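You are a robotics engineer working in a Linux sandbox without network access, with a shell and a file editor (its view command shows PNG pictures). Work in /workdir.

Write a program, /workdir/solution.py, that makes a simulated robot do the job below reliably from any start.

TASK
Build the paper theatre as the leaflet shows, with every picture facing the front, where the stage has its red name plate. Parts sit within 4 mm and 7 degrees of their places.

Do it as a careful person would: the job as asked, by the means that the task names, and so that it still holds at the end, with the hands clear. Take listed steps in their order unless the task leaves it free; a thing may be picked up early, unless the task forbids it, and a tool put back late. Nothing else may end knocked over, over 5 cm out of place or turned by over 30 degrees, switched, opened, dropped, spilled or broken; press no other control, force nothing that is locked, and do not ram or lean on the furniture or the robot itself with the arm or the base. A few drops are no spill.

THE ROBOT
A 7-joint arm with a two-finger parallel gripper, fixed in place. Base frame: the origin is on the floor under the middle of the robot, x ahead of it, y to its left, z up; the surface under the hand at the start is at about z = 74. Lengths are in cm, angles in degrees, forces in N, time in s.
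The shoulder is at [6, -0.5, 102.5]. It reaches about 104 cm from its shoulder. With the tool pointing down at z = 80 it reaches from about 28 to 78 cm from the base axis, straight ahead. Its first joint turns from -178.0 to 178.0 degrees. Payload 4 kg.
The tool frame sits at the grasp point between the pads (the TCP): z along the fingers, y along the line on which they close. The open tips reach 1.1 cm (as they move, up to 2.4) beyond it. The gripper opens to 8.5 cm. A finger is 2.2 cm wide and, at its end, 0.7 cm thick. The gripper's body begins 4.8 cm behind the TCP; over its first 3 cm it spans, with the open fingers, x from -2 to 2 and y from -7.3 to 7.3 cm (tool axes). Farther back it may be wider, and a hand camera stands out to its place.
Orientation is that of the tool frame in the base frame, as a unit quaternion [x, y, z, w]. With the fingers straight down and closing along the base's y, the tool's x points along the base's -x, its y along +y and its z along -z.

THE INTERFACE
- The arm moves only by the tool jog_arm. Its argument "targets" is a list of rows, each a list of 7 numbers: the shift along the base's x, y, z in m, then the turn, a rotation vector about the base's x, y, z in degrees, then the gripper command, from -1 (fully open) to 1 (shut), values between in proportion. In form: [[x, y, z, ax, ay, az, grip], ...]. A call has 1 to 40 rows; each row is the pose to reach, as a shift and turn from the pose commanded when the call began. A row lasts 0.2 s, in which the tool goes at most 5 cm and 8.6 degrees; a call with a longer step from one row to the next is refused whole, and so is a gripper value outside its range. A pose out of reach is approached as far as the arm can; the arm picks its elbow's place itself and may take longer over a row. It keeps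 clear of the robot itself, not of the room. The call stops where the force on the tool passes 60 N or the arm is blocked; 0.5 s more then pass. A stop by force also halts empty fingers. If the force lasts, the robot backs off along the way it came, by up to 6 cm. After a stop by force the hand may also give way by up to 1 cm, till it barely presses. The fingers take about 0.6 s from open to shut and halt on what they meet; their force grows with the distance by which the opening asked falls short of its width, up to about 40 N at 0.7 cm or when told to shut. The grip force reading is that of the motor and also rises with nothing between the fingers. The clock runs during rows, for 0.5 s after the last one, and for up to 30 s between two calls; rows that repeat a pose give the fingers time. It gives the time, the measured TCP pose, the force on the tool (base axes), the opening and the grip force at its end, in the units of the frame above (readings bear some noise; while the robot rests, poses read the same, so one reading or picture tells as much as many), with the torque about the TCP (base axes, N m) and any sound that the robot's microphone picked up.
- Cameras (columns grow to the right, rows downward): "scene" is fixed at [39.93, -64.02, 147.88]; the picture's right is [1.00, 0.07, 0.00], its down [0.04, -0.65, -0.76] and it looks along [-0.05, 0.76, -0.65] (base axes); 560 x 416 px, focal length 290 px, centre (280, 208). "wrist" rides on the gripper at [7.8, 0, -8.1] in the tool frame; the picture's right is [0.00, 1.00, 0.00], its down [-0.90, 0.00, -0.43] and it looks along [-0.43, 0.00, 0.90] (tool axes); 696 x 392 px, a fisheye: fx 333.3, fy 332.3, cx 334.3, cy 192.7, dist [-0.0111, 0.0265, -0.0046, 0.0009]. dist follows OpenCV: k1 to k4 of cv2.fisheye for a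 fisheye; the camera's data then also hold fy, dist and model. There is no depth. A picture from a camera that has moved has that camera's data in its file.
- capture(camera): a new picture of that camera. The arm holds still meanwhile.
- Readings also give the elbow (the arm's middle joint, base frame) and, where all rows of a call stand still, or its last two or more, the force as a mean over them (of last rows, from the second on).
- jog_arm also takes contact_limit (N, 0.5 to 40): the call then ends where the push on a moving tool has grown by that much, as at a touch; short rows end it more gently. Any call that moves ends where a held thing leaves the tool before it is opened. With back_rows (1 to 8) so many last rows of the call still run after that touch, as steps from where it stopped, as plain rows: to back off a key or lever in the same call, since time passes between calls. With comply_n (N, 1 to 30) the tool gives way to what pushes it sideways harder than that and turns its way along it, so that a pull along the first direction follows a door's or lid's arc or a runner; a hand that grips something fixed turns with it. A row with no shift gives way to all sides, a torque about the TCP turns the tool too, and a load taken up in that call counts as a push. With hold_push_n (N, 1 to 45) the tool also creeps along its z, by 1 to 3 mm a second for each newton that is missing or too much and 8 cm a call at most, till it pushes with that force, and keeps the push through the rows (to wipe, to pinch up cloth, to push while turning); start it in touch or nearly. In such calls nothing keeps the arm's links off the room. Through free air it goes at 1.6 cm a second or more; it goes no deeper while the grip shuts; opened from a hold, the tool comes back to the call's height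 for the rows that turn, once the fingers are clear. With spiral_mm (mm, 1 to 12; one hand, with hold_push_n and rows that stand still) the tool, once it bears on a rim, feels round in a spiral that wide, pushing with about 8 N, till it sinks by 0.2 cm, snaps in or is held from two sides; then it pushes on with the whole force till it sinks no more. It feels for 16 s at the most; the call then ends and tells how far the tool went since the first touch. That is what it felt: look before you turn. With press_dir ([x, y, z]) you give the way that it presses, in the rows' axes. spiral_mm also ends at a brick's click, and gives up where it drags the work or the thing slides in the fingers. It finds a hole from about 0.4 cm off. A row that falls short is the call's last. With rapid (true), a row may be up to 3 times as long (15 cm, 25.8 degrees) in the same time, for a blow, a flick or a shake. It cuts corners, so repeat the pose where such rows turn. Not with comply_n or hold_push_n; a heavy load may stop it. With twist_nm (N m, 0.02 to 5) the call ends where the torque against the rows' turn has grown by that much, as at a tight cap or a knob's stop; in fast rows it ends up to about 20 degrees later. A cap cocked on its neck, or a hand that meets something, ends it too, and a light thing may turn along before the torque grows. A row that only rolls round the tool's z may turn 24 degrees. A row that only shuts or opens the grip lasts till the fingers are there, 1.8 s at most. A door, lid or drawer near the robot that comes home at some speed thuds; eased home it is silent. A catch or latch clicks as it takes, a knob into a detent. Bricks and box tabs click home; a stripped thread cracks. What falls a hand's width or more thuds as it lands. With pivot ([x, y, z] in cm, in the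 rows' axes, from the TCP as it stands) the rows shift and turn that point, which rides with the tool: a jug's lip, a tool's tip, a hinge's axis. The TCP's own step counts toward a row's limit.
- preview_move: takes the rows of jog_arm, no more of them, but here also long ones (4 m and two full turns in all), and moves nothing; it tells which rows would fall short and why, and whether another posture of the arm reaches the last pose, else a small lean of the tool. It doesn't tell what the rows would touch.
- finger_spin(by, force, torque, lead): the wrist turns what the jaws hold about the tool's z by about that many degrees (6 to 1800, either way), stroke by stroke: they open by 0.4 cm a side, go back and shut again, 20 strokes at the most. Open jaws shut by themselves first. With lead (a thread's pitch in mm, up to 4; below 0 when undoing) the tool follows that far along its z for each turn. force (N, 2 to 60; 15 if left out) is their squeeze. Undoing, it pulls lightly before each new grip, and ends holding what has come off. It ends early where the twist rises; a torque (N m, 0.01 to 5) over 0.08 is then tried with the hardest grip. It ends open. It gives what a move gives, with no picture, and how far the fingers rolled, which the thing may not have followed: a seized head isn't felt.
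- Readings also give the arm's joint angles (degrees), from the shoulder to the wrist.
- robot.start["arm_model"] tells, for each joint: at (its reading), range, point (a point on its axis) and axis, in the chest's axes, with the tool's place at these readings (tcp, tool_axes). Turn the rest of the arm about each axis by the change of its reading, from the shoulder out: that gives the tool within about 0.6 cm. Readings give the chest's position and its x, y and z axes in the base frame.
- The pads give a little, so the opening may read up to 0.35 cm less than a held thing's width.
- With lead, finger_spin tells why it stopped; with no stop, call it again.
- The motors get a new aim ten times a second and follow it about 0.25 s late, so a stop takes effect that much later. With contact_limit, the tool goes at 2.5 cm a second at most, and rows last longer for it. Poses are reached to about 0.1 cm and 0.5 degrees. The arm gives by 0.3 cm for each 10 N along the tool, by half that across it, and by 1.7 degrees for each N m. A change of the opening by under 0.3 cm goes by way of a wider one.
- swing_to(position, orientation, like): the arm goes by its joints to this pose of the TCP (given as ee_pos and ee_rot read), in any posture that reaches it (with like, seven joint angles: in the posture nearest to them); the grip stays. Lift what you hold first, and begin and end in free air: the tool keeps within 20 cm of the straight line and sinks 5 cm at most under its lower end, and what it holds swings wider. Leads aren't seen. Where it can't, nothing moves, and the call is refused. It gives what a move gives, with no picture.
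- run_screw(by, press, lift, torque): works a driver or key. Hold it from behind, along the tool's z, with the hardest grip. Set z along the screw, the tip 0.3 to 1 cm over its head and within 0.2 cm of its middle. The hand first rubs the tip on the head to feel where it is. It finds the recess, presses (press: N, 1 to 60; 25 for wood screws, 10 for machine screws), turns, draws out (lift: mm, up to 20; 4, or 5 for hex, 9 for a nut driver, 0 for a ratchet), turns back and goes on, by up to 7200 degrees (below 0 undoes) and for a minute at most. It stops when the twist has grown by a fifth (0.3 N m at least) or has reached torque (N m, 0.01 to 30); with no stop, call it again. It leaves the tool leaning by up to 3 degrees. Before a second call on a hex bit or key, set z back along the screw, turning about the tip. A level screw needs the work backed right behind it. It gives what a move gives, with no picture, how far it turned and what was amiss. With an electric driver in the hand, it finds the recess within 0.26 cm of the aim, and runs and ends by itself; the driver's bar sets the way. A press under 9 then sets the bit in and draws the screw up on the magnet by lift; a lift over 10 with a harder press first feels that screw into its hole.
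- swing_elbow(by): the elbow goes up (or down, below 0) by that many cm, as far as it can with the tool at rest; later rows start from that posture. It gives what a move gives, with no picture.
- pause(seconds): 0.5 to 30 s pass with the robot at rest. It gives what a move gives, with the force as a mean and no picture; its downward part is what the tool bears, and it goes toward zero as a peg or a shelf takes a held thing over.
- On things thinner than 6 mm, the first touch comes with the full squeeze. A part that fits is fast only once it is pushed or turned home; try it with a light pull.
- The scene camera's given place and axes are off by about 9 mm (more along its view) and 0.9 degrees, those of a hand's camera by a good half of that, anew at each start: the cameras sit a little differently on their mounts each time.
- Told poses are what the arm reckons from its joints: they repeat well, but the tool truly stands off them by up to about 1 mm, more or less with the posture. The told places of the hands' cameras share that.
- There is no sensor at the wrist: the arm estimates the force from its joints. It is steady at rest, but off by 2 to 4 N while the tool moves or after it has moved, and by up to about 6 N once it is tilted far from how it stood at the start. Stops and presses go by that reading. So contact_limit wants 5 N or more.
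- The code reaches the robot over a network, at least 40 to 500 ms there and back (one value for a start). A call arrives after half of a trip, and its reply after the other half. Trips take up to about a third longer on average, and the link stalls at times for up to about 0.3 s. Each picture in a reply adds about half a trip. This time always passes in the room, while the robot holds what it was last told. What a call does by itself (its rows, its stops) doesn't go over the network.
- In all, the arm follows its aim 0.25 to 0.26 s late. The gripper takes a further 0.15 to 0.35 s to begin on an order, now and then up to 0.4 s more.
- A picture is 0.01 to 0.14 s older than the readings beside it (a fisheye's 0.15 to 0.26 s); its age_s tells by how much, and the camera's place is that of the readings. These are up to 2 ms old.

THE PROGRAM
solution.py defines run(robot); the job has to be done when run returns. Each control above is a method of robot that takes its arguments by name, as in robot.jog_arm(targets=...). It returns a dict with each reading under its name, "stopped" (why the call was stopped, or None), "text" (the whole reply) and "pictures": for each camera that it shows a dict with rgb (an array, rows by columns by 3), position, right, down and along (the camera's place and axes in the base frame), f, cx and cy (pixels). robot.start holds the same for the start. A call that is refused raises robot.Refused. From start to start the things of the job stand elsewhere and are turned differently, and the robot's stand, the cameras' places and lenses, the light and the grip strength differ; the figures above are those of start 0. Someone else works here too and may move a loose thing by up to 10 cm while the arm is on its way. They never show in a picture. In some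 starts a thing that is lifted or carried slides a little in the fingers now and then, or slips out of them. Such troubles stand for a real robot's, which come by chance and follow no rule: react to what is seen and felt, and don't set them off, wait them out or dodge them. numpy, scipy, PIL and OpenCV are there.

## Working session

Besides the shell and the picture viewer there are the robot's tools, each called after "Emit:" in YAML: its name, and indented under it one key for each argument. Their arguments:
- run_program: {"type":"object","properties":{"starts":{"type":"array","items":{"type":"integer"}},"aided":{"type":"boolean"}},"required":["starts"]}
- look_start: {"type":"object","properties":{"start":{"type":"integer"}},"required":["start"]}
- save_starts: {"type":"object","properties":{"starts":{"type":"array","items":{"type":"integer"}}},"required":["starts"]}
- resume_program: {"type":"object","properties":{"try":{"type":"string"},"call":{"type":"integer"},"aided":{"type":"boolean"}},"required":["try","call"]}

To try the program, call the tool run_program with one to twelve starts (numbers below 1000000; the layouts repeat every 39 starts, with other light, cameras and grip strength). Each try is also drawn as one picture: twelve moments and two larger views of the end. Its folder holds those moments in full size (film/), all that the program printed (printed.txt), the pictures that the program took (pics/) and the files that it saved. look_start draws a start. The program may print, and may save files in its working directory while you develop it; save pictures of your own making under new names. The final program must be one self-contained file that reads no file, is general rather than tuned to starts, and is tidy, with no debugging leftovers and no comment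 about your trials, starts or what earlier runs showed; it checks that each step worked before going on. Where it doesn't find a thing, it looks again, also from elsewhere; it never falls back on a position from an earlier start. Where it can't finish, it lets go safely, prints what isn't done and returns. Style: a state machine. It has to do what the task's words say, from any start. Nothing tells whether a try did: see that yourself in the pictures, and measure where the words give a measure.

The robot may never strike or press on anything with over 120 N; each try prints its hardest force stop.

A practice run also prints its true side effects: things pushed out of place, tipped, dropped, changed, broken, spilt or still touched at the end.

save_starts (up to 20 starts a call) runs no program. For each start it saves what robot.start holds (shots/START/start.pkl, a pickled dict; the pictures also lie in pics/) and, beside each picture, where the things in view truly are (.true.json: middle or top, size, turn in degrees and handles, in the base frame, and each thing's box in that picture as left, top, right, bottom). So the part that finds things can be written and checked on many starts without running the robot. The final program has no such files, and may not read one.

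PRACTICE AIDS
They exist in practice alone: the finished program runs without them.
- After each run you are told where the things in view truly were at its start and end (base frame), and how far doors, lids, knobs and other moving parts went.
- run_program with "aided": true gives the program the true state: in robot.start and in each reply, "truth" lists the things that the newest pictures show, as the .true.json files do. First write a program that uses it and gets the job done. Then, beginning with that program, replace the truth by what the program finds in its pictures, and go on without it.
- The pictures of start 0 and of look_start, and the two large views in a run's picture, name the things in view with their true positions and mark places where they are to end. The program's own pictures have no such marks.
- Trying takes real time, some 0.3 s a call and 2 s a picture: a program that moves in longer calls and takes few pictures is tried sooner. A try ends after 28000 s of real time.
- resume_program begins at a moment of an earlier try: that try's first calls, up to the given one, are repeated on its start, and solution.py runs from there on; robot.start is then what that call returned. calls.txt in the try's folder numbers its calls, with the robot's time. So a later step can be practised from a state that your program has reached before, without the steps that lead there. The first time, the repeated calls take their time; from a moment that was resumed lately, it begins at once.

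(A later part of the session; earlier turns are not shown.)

View /workdir/v/a.png

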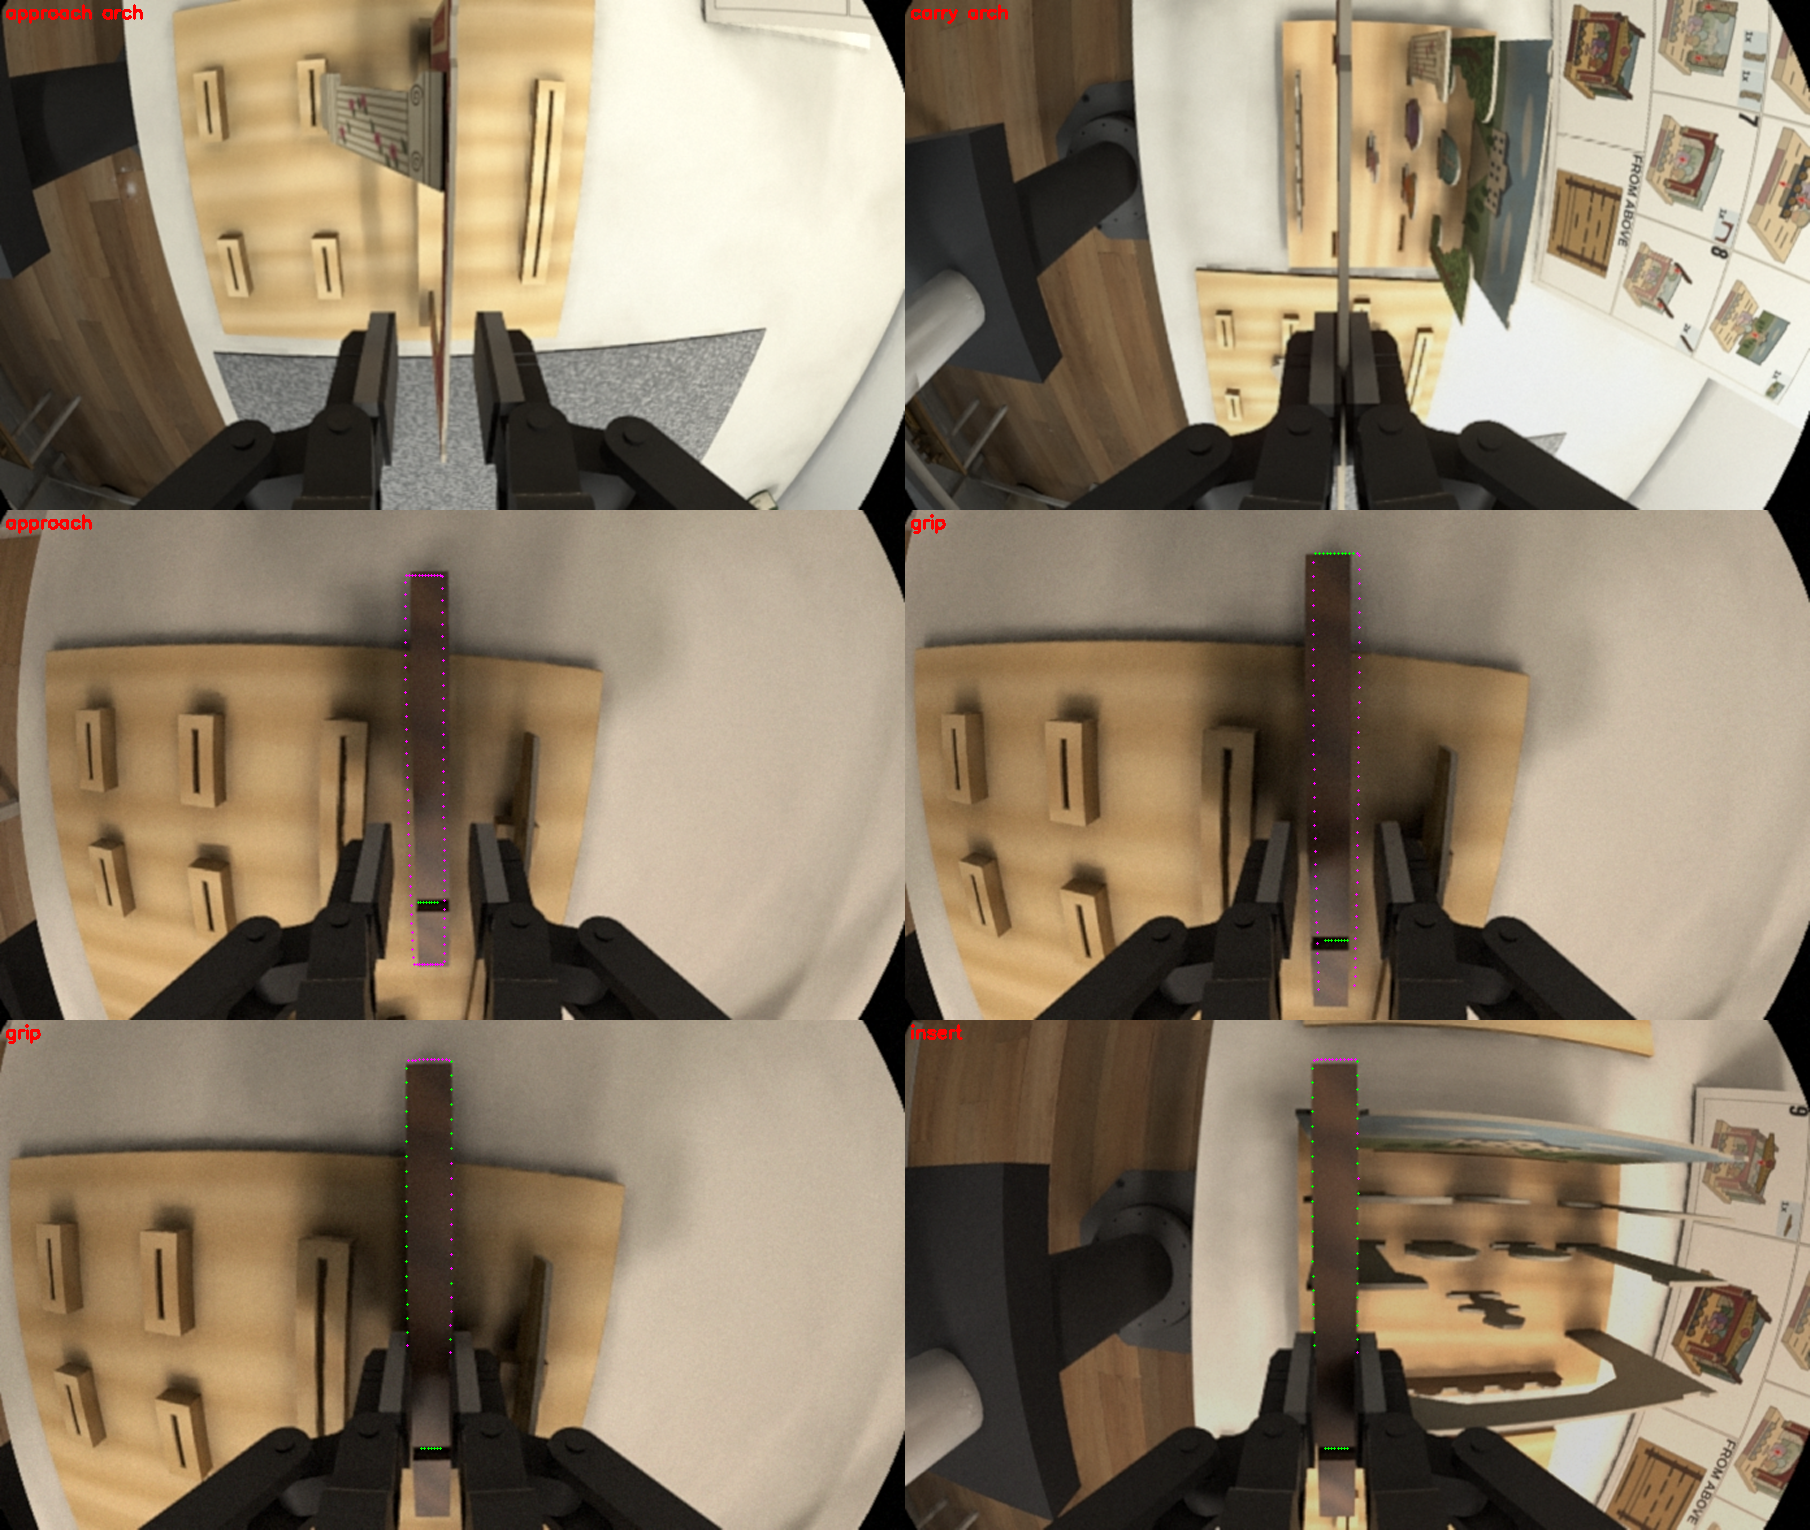

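```bash
cd /workdir && cat build.sh && wc -l src/* && cat src/a_core.py src/b_kit.py
```

```text
#!/bin/bash
# usage: build.sh [extra files]  -> solution.py
cd /workdir && cat src/[a-y]_*.py "$@" > solution.py && python3 -m py_compile solution.py
   60 src/a_core.py
  317 src/b_kit.py
  277 src/c_vision.py
  150 src/d_arm.py
  131 src/e_find.py
  221 src/f_plan.py
  255 src/g_job.py
 1411 total
from collections import Counter
from functools import cache
from itertools import product

import cv2
import numpy as np
from scipy.ndimage import gaussian_filter1d, maximum_filter1d, uniform_filter1d
from scipy.spatial.transform import Rotation

# ------------------------------------------------------------------ poses
# A pose is a 4 x 4 matrix.  Lengths are in cm, angles in degrees.


def pose(shift=(0, 0, 0), turn=(0, 0, 0)):
    """The pose with this shift and this rotation vector."""
    T = np.eye(4)
    T[:3, :3] = cv2.Rodrigues(np.radians(np.asarray(turn, float)))[0]
    T[:3, 3] = shift
    return T


def flat(x, y, z, yaw):
    return pose((x, y, z), (0, 0, yaw))


def inv(T):
    out = np.eye(4)
    out[:3, :3] = T[:3, :3].T
    out[:3, 3] = -T[:3, :3].T @ T[:3, 3]
    return out


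def at(T, points):
    return np.asarray(points, float) @ T[:3, :3].T + T[:3, 3]


def turn_of(T):
    return Rotation.from_matrix(T[:3, :3]).as_rotvec(degrees=True)


def yaw_of(T):
    return float(np.degrees(np.arctan2(T[1, 0], T[0, 0])))


def wrap(angle):
    return (angle + 180) % 360 - 180


def unit(v):
    v = np.asarray(v, float)
    return v / (np.linalg.norm(v, axis=-1, keepdims=True) + 1e-12)


def bilinear(image, uv):
    """The image's values at these pixel places, for any shape of uv."""
    spots = np.asarray(uv, np.float32).reshape(-1, 2)
    count = len(spots)
    spots = np.pad(spots, ((0, -count % 512 + 512), (0, 0))).reshape(-1, 512, 2)
    values = cv2.remap(image, spots, None, cv2.INTER_LINEAR, borderMode=cv2.BORDER_REPLICATE)
    return values.reshape(-1, *image.shape[2:])[:count].reshape(np.shape(uv)[:-1] + image.shape[2:])


# ------------------------------------------------------------------ shapes


class Prism:
    """An outline in the x-z plane, drawn out along y and set at `place` in its owner's frame."""

    CELL = 0.05
    RIM = 2.0

    def __init__(self, outline, thickness, place=None):
        outline = np.array(outline, float)
        ahead = np.roll(outline, -1, 0)
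        if np.sum(outline[:, 0] * ahead[:, 1] - ahead[:, 0] * outline[:, 1]) < 0:
            outline = outline[::-1]
        self.outline = outline
        self.place = np.eye(4) if place is None else place
        self.low = np.insert(outline.min(0), 1, -thickness / 2)
        self.high = np.insert(outline.max(0), 1, thickness / 2)
        self.corners = np.array(list(product(*zip(self.low, self.high))))
        self.field = None if len(outline) == 4 else self._field()

    def _cells(self, xz):
        return (xz - self.low[::2] + self.RIM) / self.CELL

    def _field(self):
        columns, rows = np.ceil(self._cells(self.high[::2] + self.RIM)).astype(int) + 1
        mask = np.zeros((rows, columns), np.uint8)
        cv2.fillPoly(mask, [np.round(self._cells(self.outline) * 16).astype(np.int32)], 1, shift=4)
        outside, inside = (cv2.distanceTransform(m, cv2.DIST_L2, 5) for m in (1 - mask, mask))
        return (outside - inside) * self.CELL

    def distance(self, points):
        """Signed distance of points, given in the prism's own frame."""
        gaps = np.maximum(self.low - points, points - self.high)
        if self.field is not None:
            beyond = np.linalg.norm(np.maximum(gaps[..., ::2], 0), axis=-1)
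            inplane = bilinear(self.field, self._cells(points[..., ::2]))
            gaps = np.stack([np.where(beyond > 0, np.maximum(inplane, beyond), inplane), gaps[..., 1]], -1)
        return np.linalg.norm(np.maximum(gaps, 0), axis=-1) + np.minimum(gaps.max(-1), 0)

    def blocks(self, eye, points, margin):
        """Which of the sight lines from the eye to the points pass through the prism."""
        span = points - eye
        span = np.where(np.abs(span) < 1e-9, 1e-9, span)
        a, b = (self.low - margin - eye) / span, (self.high + margin - eye) / span
        enter = np.maximum(np.minimum(a, b).max(1), 0)
        leave = np.minimum(np.maximum(a, b).min(1), 1 - (0.3 + 2 * margin) / np.linalg.norm(span, axis=1))
        hit = enter < leave
        if self.field is not None and hit.any():
            steps = enter[hit, None] + (leave - enter)[hit, None] * np.linspace(0, 1, 7)
            probes = eye + steps[..., None] * span[hit, None]
            hit[hit] = (bilinear(self.field, self._cells(probes[..., ::2])) < margin).any(1)
        return hit

    def edges(self, step, faces_only=False):
        """Sample points of the edges, as rows for `line`."""
        rows = []
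        corners = np.insert(self.outline, 1, 0, axis=1)
        sides = np.roll(corners, -1, 0) - corners
        normals = unit(np.cross((0, -1, 0), -sides))
        for i, (corner, side, normal) in enumerate(zip(corners, sides, normals)):
            for y in (self.low[1], self.high[1]):
                start, face = corner + (0, y, 0), (0, np.sign(y), 0)
                rows.append(line(start, start + side, step, face, face if faces_only else normal))
            if not faces_only and np.cross(sides[i - 1], side)[1] < 0:
                rows.append(line(corner + (0, self.low[1], 0), corner + (0, self.high[1], 0), step,
                                 normal, normals[i - 1]))
        return shifted(self.place, np.concatenate(rows))


def box(x, y, z):
    """A block that spans these three ranges."""
    outline = [(x[0], z[0]), (x[1], z[0]), (x[1], z[1]), (x[0], z[1])]
    return Prism(outline, abs(y[1] - y[0]), pose((0, (y[0] + y[1]) / 2, 0)))


def line(start, end, step, face=(0, 0, 1), other_face=(0, 0, 1), groove=False):
    """Samples of an edge.  Each holds its place, its direction, the normals of the two faces
    that meet there, and whether it is a dark groove rather than a step in colour."""
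    start, end = np.array(start, float), np.array(end, float)
    count = int(round(np.linalg.norm(end - start) / step))
    rows = np.zeros((count, 5, 3))
    rows[:, 0] = start + (end - start) * (np.arange(count)[:, None] + 0.5) / max(count, 1)
    rows[:, 1], rows[:, 2], rows[:, 3], rows[:, 4] = unit(end - start), face, other_face, groove
    return rows


def shifted(T, edges):
    out = edges.copy()
    out[:, :4] = edges[:, :4] @ T[:3, :3].T
    out[:, 0] += T[:3, 3]
    return out


class Thing:
    """A rigid thing.  It stands in the room, or rides on a carrier (a board, the stage, the hand)."""

    def __init__(self, name, solids, edges):
        self.name, self.solids, self.edges = name, solids, edges
        self.carrier = None
        self.local = None

    @property
    def pose(self):
        if self.local is None or self.carrier is None:
            return self.local
        base = self.carrier.pose
        return None if base is None else base @ self.local

    def put(self, T, carrier=None):
        self.carrier = carrier
        self.local = T if carrier is None else inv(carrier.pose) @ T

    def placed_solids(self):
        return [(solid, self.pose @ solid.place) for solid in self.solids]


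# ------------------------------------------------------------------ the kit
# Stage, boards and cards share their axes: x to the right as seen from the front, y to the
# back, z up.  A card's origin is the middle of its tab's lower edge.  A beam's origin is its
# middle, and its x runs from the end with the crest's slot to the far end.

TABLE_Z = 74.0
STAGE_SIZE = (20.8, 16.8, 2.6)
BOARD_SIZE = (24.0, 26.0, 0.8)
CARD_THICKNESS = 0.2
TAB = 1.4
WING_TOP = 12.4
BEAM_SIZE = (14.2, 1.2, 2.2)
BEAM_NOTCHES = (-5.7, 0.1, 2.9, 5.7)
BEAM_SLOT = -4.3
NOTCH_DEPTH = 1.0
SLOT_DEPTH = 0.85
CREST_TAB = 0.6
BEAM_X, BEAM_Y = 8.2, 1.3
LEAFLET_SIZE = (42.0, 30.6)
LEAFLET_SLOPE = 60.0
LEAFLET_PICTURES = [(-15.2, 22.2, 4.4), (-5.1, 21.8, 4.2), (5.1, 21.8, 4.4), (15.4, 22.2, 2.8), (-15.2, 13.3, 2.8),
                    (-5.1, 13.4, 3.0), (5.1, 13.3, 3.2), (15.3, 13.0, 2.8), (-15.2, 4.7, 2.9), (-2.6, 4.8, 3.6),
                    (12.7, 5.0, 4.3)]


def mirrored(half):
    return half + [(-x, z) for x, z in half[::-1] if x]


def tab_side(half_width):
    return [(half_width - 0.25, 0), (half_width, 0.25), (half_width, TAB)]


def tabbed(body, half_width):
    """The outline of a body, given from its right shoulder round to its left one, with its tab."""
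    return tab_side(half_width) + body + [(-x, z) for x, z in tab_side(half_width)[::-1]]


def flipped(outline):
    return [(-x, z) for x, z in outline]


def top_with_beam_seats(half_width):
    return [(half_width, 12.8), (9.15, 12.8), (8.9, WING_TOP), (7.5, WING_TOP), (7.25, 12.8)]


FOUNTAIN = tabbed(mirrored([(2.03, TAB), (2.03, 2.5), (1.9, 2.65), (1.88, 3.9), (1.7, 4.9), (1.35, 5.8),
                            (0.95, 6.45), (0.5, 6.78), (0, 6.88)]), 1.2)
ARMCHAIR = tabbed(mirrored([(1.72, TAB), (1.8, 2.25), (1.72, 2.65), (1.95, 3.15), (2.05, 4.05), (1.9, 4.5),
                            (1.52, 4.7), (1.48, 5.35), (1.2, 5.95), (0.65, 6.3), (0, 6.4)]), 1.2)
URN = tabbed(mirrored([(1.7, TAB), (1.7, 1.88), (0.6, 1.88), (0.5, 2.1), (1.1, 2.65), (1.35, 3.9), (1.7, 4.45),
                       (1.8, 5.05), (1.6, 5.65), (1.1, 6.1), (0.5, 6.3), (0, 6.35)]), 1.2)
DANCER = tabbed([(1.7, TAB), (1.7, 1.88), (0.3, 1.88), (0.3, 2.4), (1.25, 3.1), (1.2, 3.5), (0.95, 3.8)]
                + mirrored([(1.6, 4.05), (1.8, 4.45), (1.55, 4.85), (0.55, 5.15), (0.6, 5.9), (1.15, 6.65),
                            (0.6, 7.65), (0.3, 7.8)])
                + [(-0.45, 3.7), (-0.45, 1.88), (-1.7, 1.88), (-1.7, TAB)], 1.2)
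LAMPS = [(x + 0.92 * np.cos(a), 2.83 + 0.92 * np.sin(a))
         for x in (5.4, 2.7, 0, -2.7, -5.4) for a in np.linspace(0.05, np.pi - 0.05, 6)]
FOOTLIGHTS = tabbed([(6.6, TAB), (6.6, 2.88)] + LAMPS + [(-6.6, 2.88), (-6.6, TAB)], 4.5)
BACKDROP = tabbed(mirrored([(9.5, TAB)] + top_with_beam_seats(9.5)), 6.0)
TREE = tabbed([(1.6, TAB), (2.05, 2.0), (2.2, 2.7), (1.95, 3.4), (1.4, 3.85), (0.7, 3.98), (-0.2, 3.6), (-0.2, 5.8),
               (0.4, 6.1), (0.7, 6.7), (0.65, 7.25), (1.5, 7.7), (1.85, 8.5), (1.8, 9.25), (2.6, 9.75),
               (2.95, 10.7), (2.7, 11.65), (2.1, 12.2), (1.4, WING_TOP), (-2.22, WING_TOP), (-2.22, TAB)], 1.6)
COLUMN = tabbed([(1.62, TAB), (1.62, 2.8), (1.02, 2.8), (1.02, 10.2), (1.82, 11.2), (1.82, WING_TOP),
                 (-2.2, WING_TOP), (-2.2, TAB)], 1.6)
ARCH = mirrored([(3.0, 10.65), (5.5, 9.35), (6.8, 7.1), (6.8, TAB), (7.1, TAB), (7.1, 0.25), (7.35, 0), (9.05, 0),
                 (9.3, 0.25), (9.3, TAB), (9.8, TAB)] + top_with_beam_seats(9.8))
CREST = mirrored([(7.25, 0), (7.58, CREST_TAB), (9.4, CREST_TAB), (9.4, 2.1), (2.2, 3.8), (1.25, 4.8)])

# In the leaflet's order: name, outline, board, place on the board, length of its holder,
# place on the stage, and the middle and length of each of its slots there.
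FIGURES, SCENERY = "figure board", "scenery board"
CARD_TABLE = [
    ("fountain", FOUNTAIN, FIGURES, (-1.0, -8.5), 3.6, (0.0, 4.2), [(0, 2.4)]),
    ("armchair", ARMCHAIR, FIGURES, (-7.4, -8.5), 3.6, (-2.6, 1.4), [(0, 2.4)]),
    ("flower urn", URN, FIGURES, (-1.0, -2.5), 3.6, (2.6, 1.4), [(0, 2.4)]),
    ("footlights", FOOTLIGHTS, FIGURES, (-4.2, 3.5), 10.2, (0.0, -7.2), [(0, 9.0)]),
    ("dancer", DANCER, FIGURES, (-7.4, -2.5), 3.6, (0.0, -1.6), [(0, 2.4)]),
    ("backdrop", BACKDROP, SCENERY, (0.0, 10.2), 13.2, (0.0, 7.0), [(0, 12.0)]),
    ("left tree", TREE, SCENERY, (-5.5, -3.4), 4.4, (-7.2, 4.2), [(0, 3.2)]),
    ("right tree", flipped(TREE), SCENERY, (5.5, -3.4), 4.4, (7.2, 4.2), [(0, 3.2)]),
    ("left column", COLUMN, SCENERY, (-5.5, -10.2), 4.4, (-7.2, 1.4), [(0, 3.2)]),
    ("right column", flipped(COLUMN), SCENERY, (5.5, -10.2), 4.4, (7.2, 1.4), [(0, 3.2)]),
    ("arch", ARCH, SCENERY, (0.0, 3.4), 19.8, (0.0, -4.4), [(-8.2, 2.2), (8.2, 2.2)]),
    ("crest", CREST, FIGURES, (0.0, 10.0), 12.0, (0.0, BEAM_Y + BEAM_SLOT), []),
]
BEAM_Z = STAGE_SIZE[2] - TAB + WING_TOP - NOTCH_DEPTH + BEAM_SIZE[2] / 2


def slab(size):
    return box((-size[0] / 2, size[0] / 2), (-size[1] / 2, size[1] / 2), (0, size[2]))


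def make_card(name, outline, board, rack, holder, seat, slots):
    solid = Prism(outline, CARD_THICKNESS)
    edges = solid.edges(0.45, faces_only=True)
    card = Thing(name, [solid], edges[edges[:, 0, 2] > TAB + 0.05])
    card.board = board
    card.rack = pose((*rack, BOARD_SIZE[2]))
    card.holder = box((rack[0] - holder / 2, rack[0] + holder / 2), (rack[1] - 0.81, rack[1] + 0.81),
                      (BOARD_SIZE[2], BOARD_SIZE[2] + 1.1))
    foot = STAGE_SIZE[2] - TAB if slots else BEAM_Z + BEAM_SIZE[2] / 2 - SLOT_DEPTH - CREST_TAB
    card.seat = pose((*seat, foot))
    floor = STAGE_SIZE[2] - 0.12
    card.grooves = [line((seat[0] + x - length / 2 + 0.2, seat[1], floor),
                         (seat[0] + x + length / 2 - 0.2, seat[1], floor), 0.4, groove=True) for x, length in slots]
    return card


def make_beam(name):
    end, side, top = np.array(BEAM_SIZE) / 2
    block = box((-end, end), (-side, side), (-top, top))
    edges = block.edges(0.1)
    beam = Thing(name, [block], edges[(np.abs(edges[:, 1, 0]) < 0.5) | (np.arange(len(edges)) % 4 == 0)])
    cuts = [(x, -1, NOTCH_DEPTH) for x in BEAM_NOTCHES] + [(BEAM_SLOT, 1, SLOT_DEPTH)]
    grooves = [line((x, y * side, z * (top - 0.3)), (x, y * side, z * (top - depth + 0.1)), 0.1, (0, y, 0), (0, y, 0), True)
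               for x, z, depth in cuts for y in (-1, 1)]
    grooves += [line((x, 0.2 - side, z * (top - 0.1)), (x, side - 0.2, z * (top - 0.1)), 0.1, (0, 0, z), (0, 0, z), True)
                for x, z, depth in cuts]
    beam.grooves, beam.slot = np.concatenate(grooves), grooves[-1]
    return beam


def make_leaflet():
    """The leaflet's origin is the middle of its lower edge, on the table."""
    width, height = LEAFLET_SIZE
    sheet = Prism([(-width / 2, 0), (width / 2, 0), (width / 2, height), (-width / 2, height)], 0.3,
                  pose(turn=(LEAFLET_SLOPE - 90, 0, 0)))
    return Thing("leaflet", [sheet], sheet.edges(0.8, faces_only=True))


class World:
    """What the robot believes about the things of the job."""

    def __init__(self):
        self.cards = [make_card(*row) for row in CARD_TABLE]
        self.card = {card.name: card for card in self.cards}
        self.crest = self.card["crest"]
        self.stage = Thing("stage", [slab(STAGE_SIZE)], slab(STAGE_SIZE).edges(0.4))
        self.boards = {}
        for name in (FIGURES, SCENERY):
            own = [card for card in self.cards if card.board == name]
            solids = [slab(BOARD_SIZE)] + [card.holder for card in own]
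            board = self.boards[name] = Thing(name, solids, np.concatenate([s.edges(0.6) for s in solids]))
            for card in own:
                card.board = card.carrier = board
                card.local = card.rack
        self.beams = [make_beam("first beam"), make_beam("second beam")]
        self.leaflet = make_leaflet()
        self.things = [self.stage, *self.boards.values(), *self.cards, *self.beams, self.leaflet]

    def solids(self, but=()):
        return [pair for thing in self.things if thing.pose is not None and thing not in but
                for pair in thing.placed_solids()]

    def riders(self, thing):
        return [other for other in self.things if other.carrier is thing]

    def hiders(self, thing):
        """A function that gives all solids as they would stand with this thing at a pose."""
        riders = self.riders(thing)
        others = self.solids(but=[thing, *riders])
        own = [(solid, solid.place) for solid in thing.solids]
        own += [(solid, rider.local @ solid.place) for rider in riders for solid in rider.solids]
        return lambda T: others + [(solid, T @ place) for solid, place in own]

    def edges(self, thing):
        """The edges that show where a thing is, in its own frame."""
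        rows = [thing.edges]
        if thing is self.stage:
            rows += [groove for card in self.cards if card.carrier is not thing for groove in card.grooves]
        elif thing in self.boards.values():
            rows += [shifted(card.local, card.edges) for card in self.riders(thing) if card in self.cards]
        return np.concatenate(rows)


# ------------------------------------------------------------------ the hand

FULL_OPENING = 8.53


def tip_reach(opening):
    """How far the finger tips stand beyond the TCP."""
    return 2.4 - 1.3 * (opening / FULL_OPENING) ** 2.2


PALM = ((-2.0, 2.0), (-4.0, 4.0), (-9.0, -4.8))
WRIST_BLOCKS = [((-4.2, 4.2), (-4.2, 4.2), (-24.0, -8.0)), ((3.0, 10.0), (-2.0, 2.0), (-12.0, -7.0)),
                ((3.0, 8.8), (-4.8, 4.8), (-18.0, -13.0)), ((-6.2, -3.0), (-2.0, 2.0), (-13.0, -8.0))]


def finger_blocks(opening):
    """Both fingers with their links, as blocks in the tool frame: ranges of x, y and z."""
    half, tip = opening / 2, tip_reach(opening)
    knuckles = np.linspace((half + 2.55, tip - 5.1), (5.55 + 0.08 * opening, -6.3 - 0.28 * opening), 4)
    blocks = [((-1.1, 1.1), (half, half + 0.7), (tip - 1.2, tip)), ((-1.1, 1.1), (half, half + 1.25), (tip - 4.6, tip - 0.9))]
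    blocks += [((-1.9, 1.9), (y - 2.5, y + 0.7), (z - 1.3, z + 0.7)) for y, z in knuckles]
    return blocks + [(x, (-y[1], -y[0]), z) for x, y, z in blocks]
```

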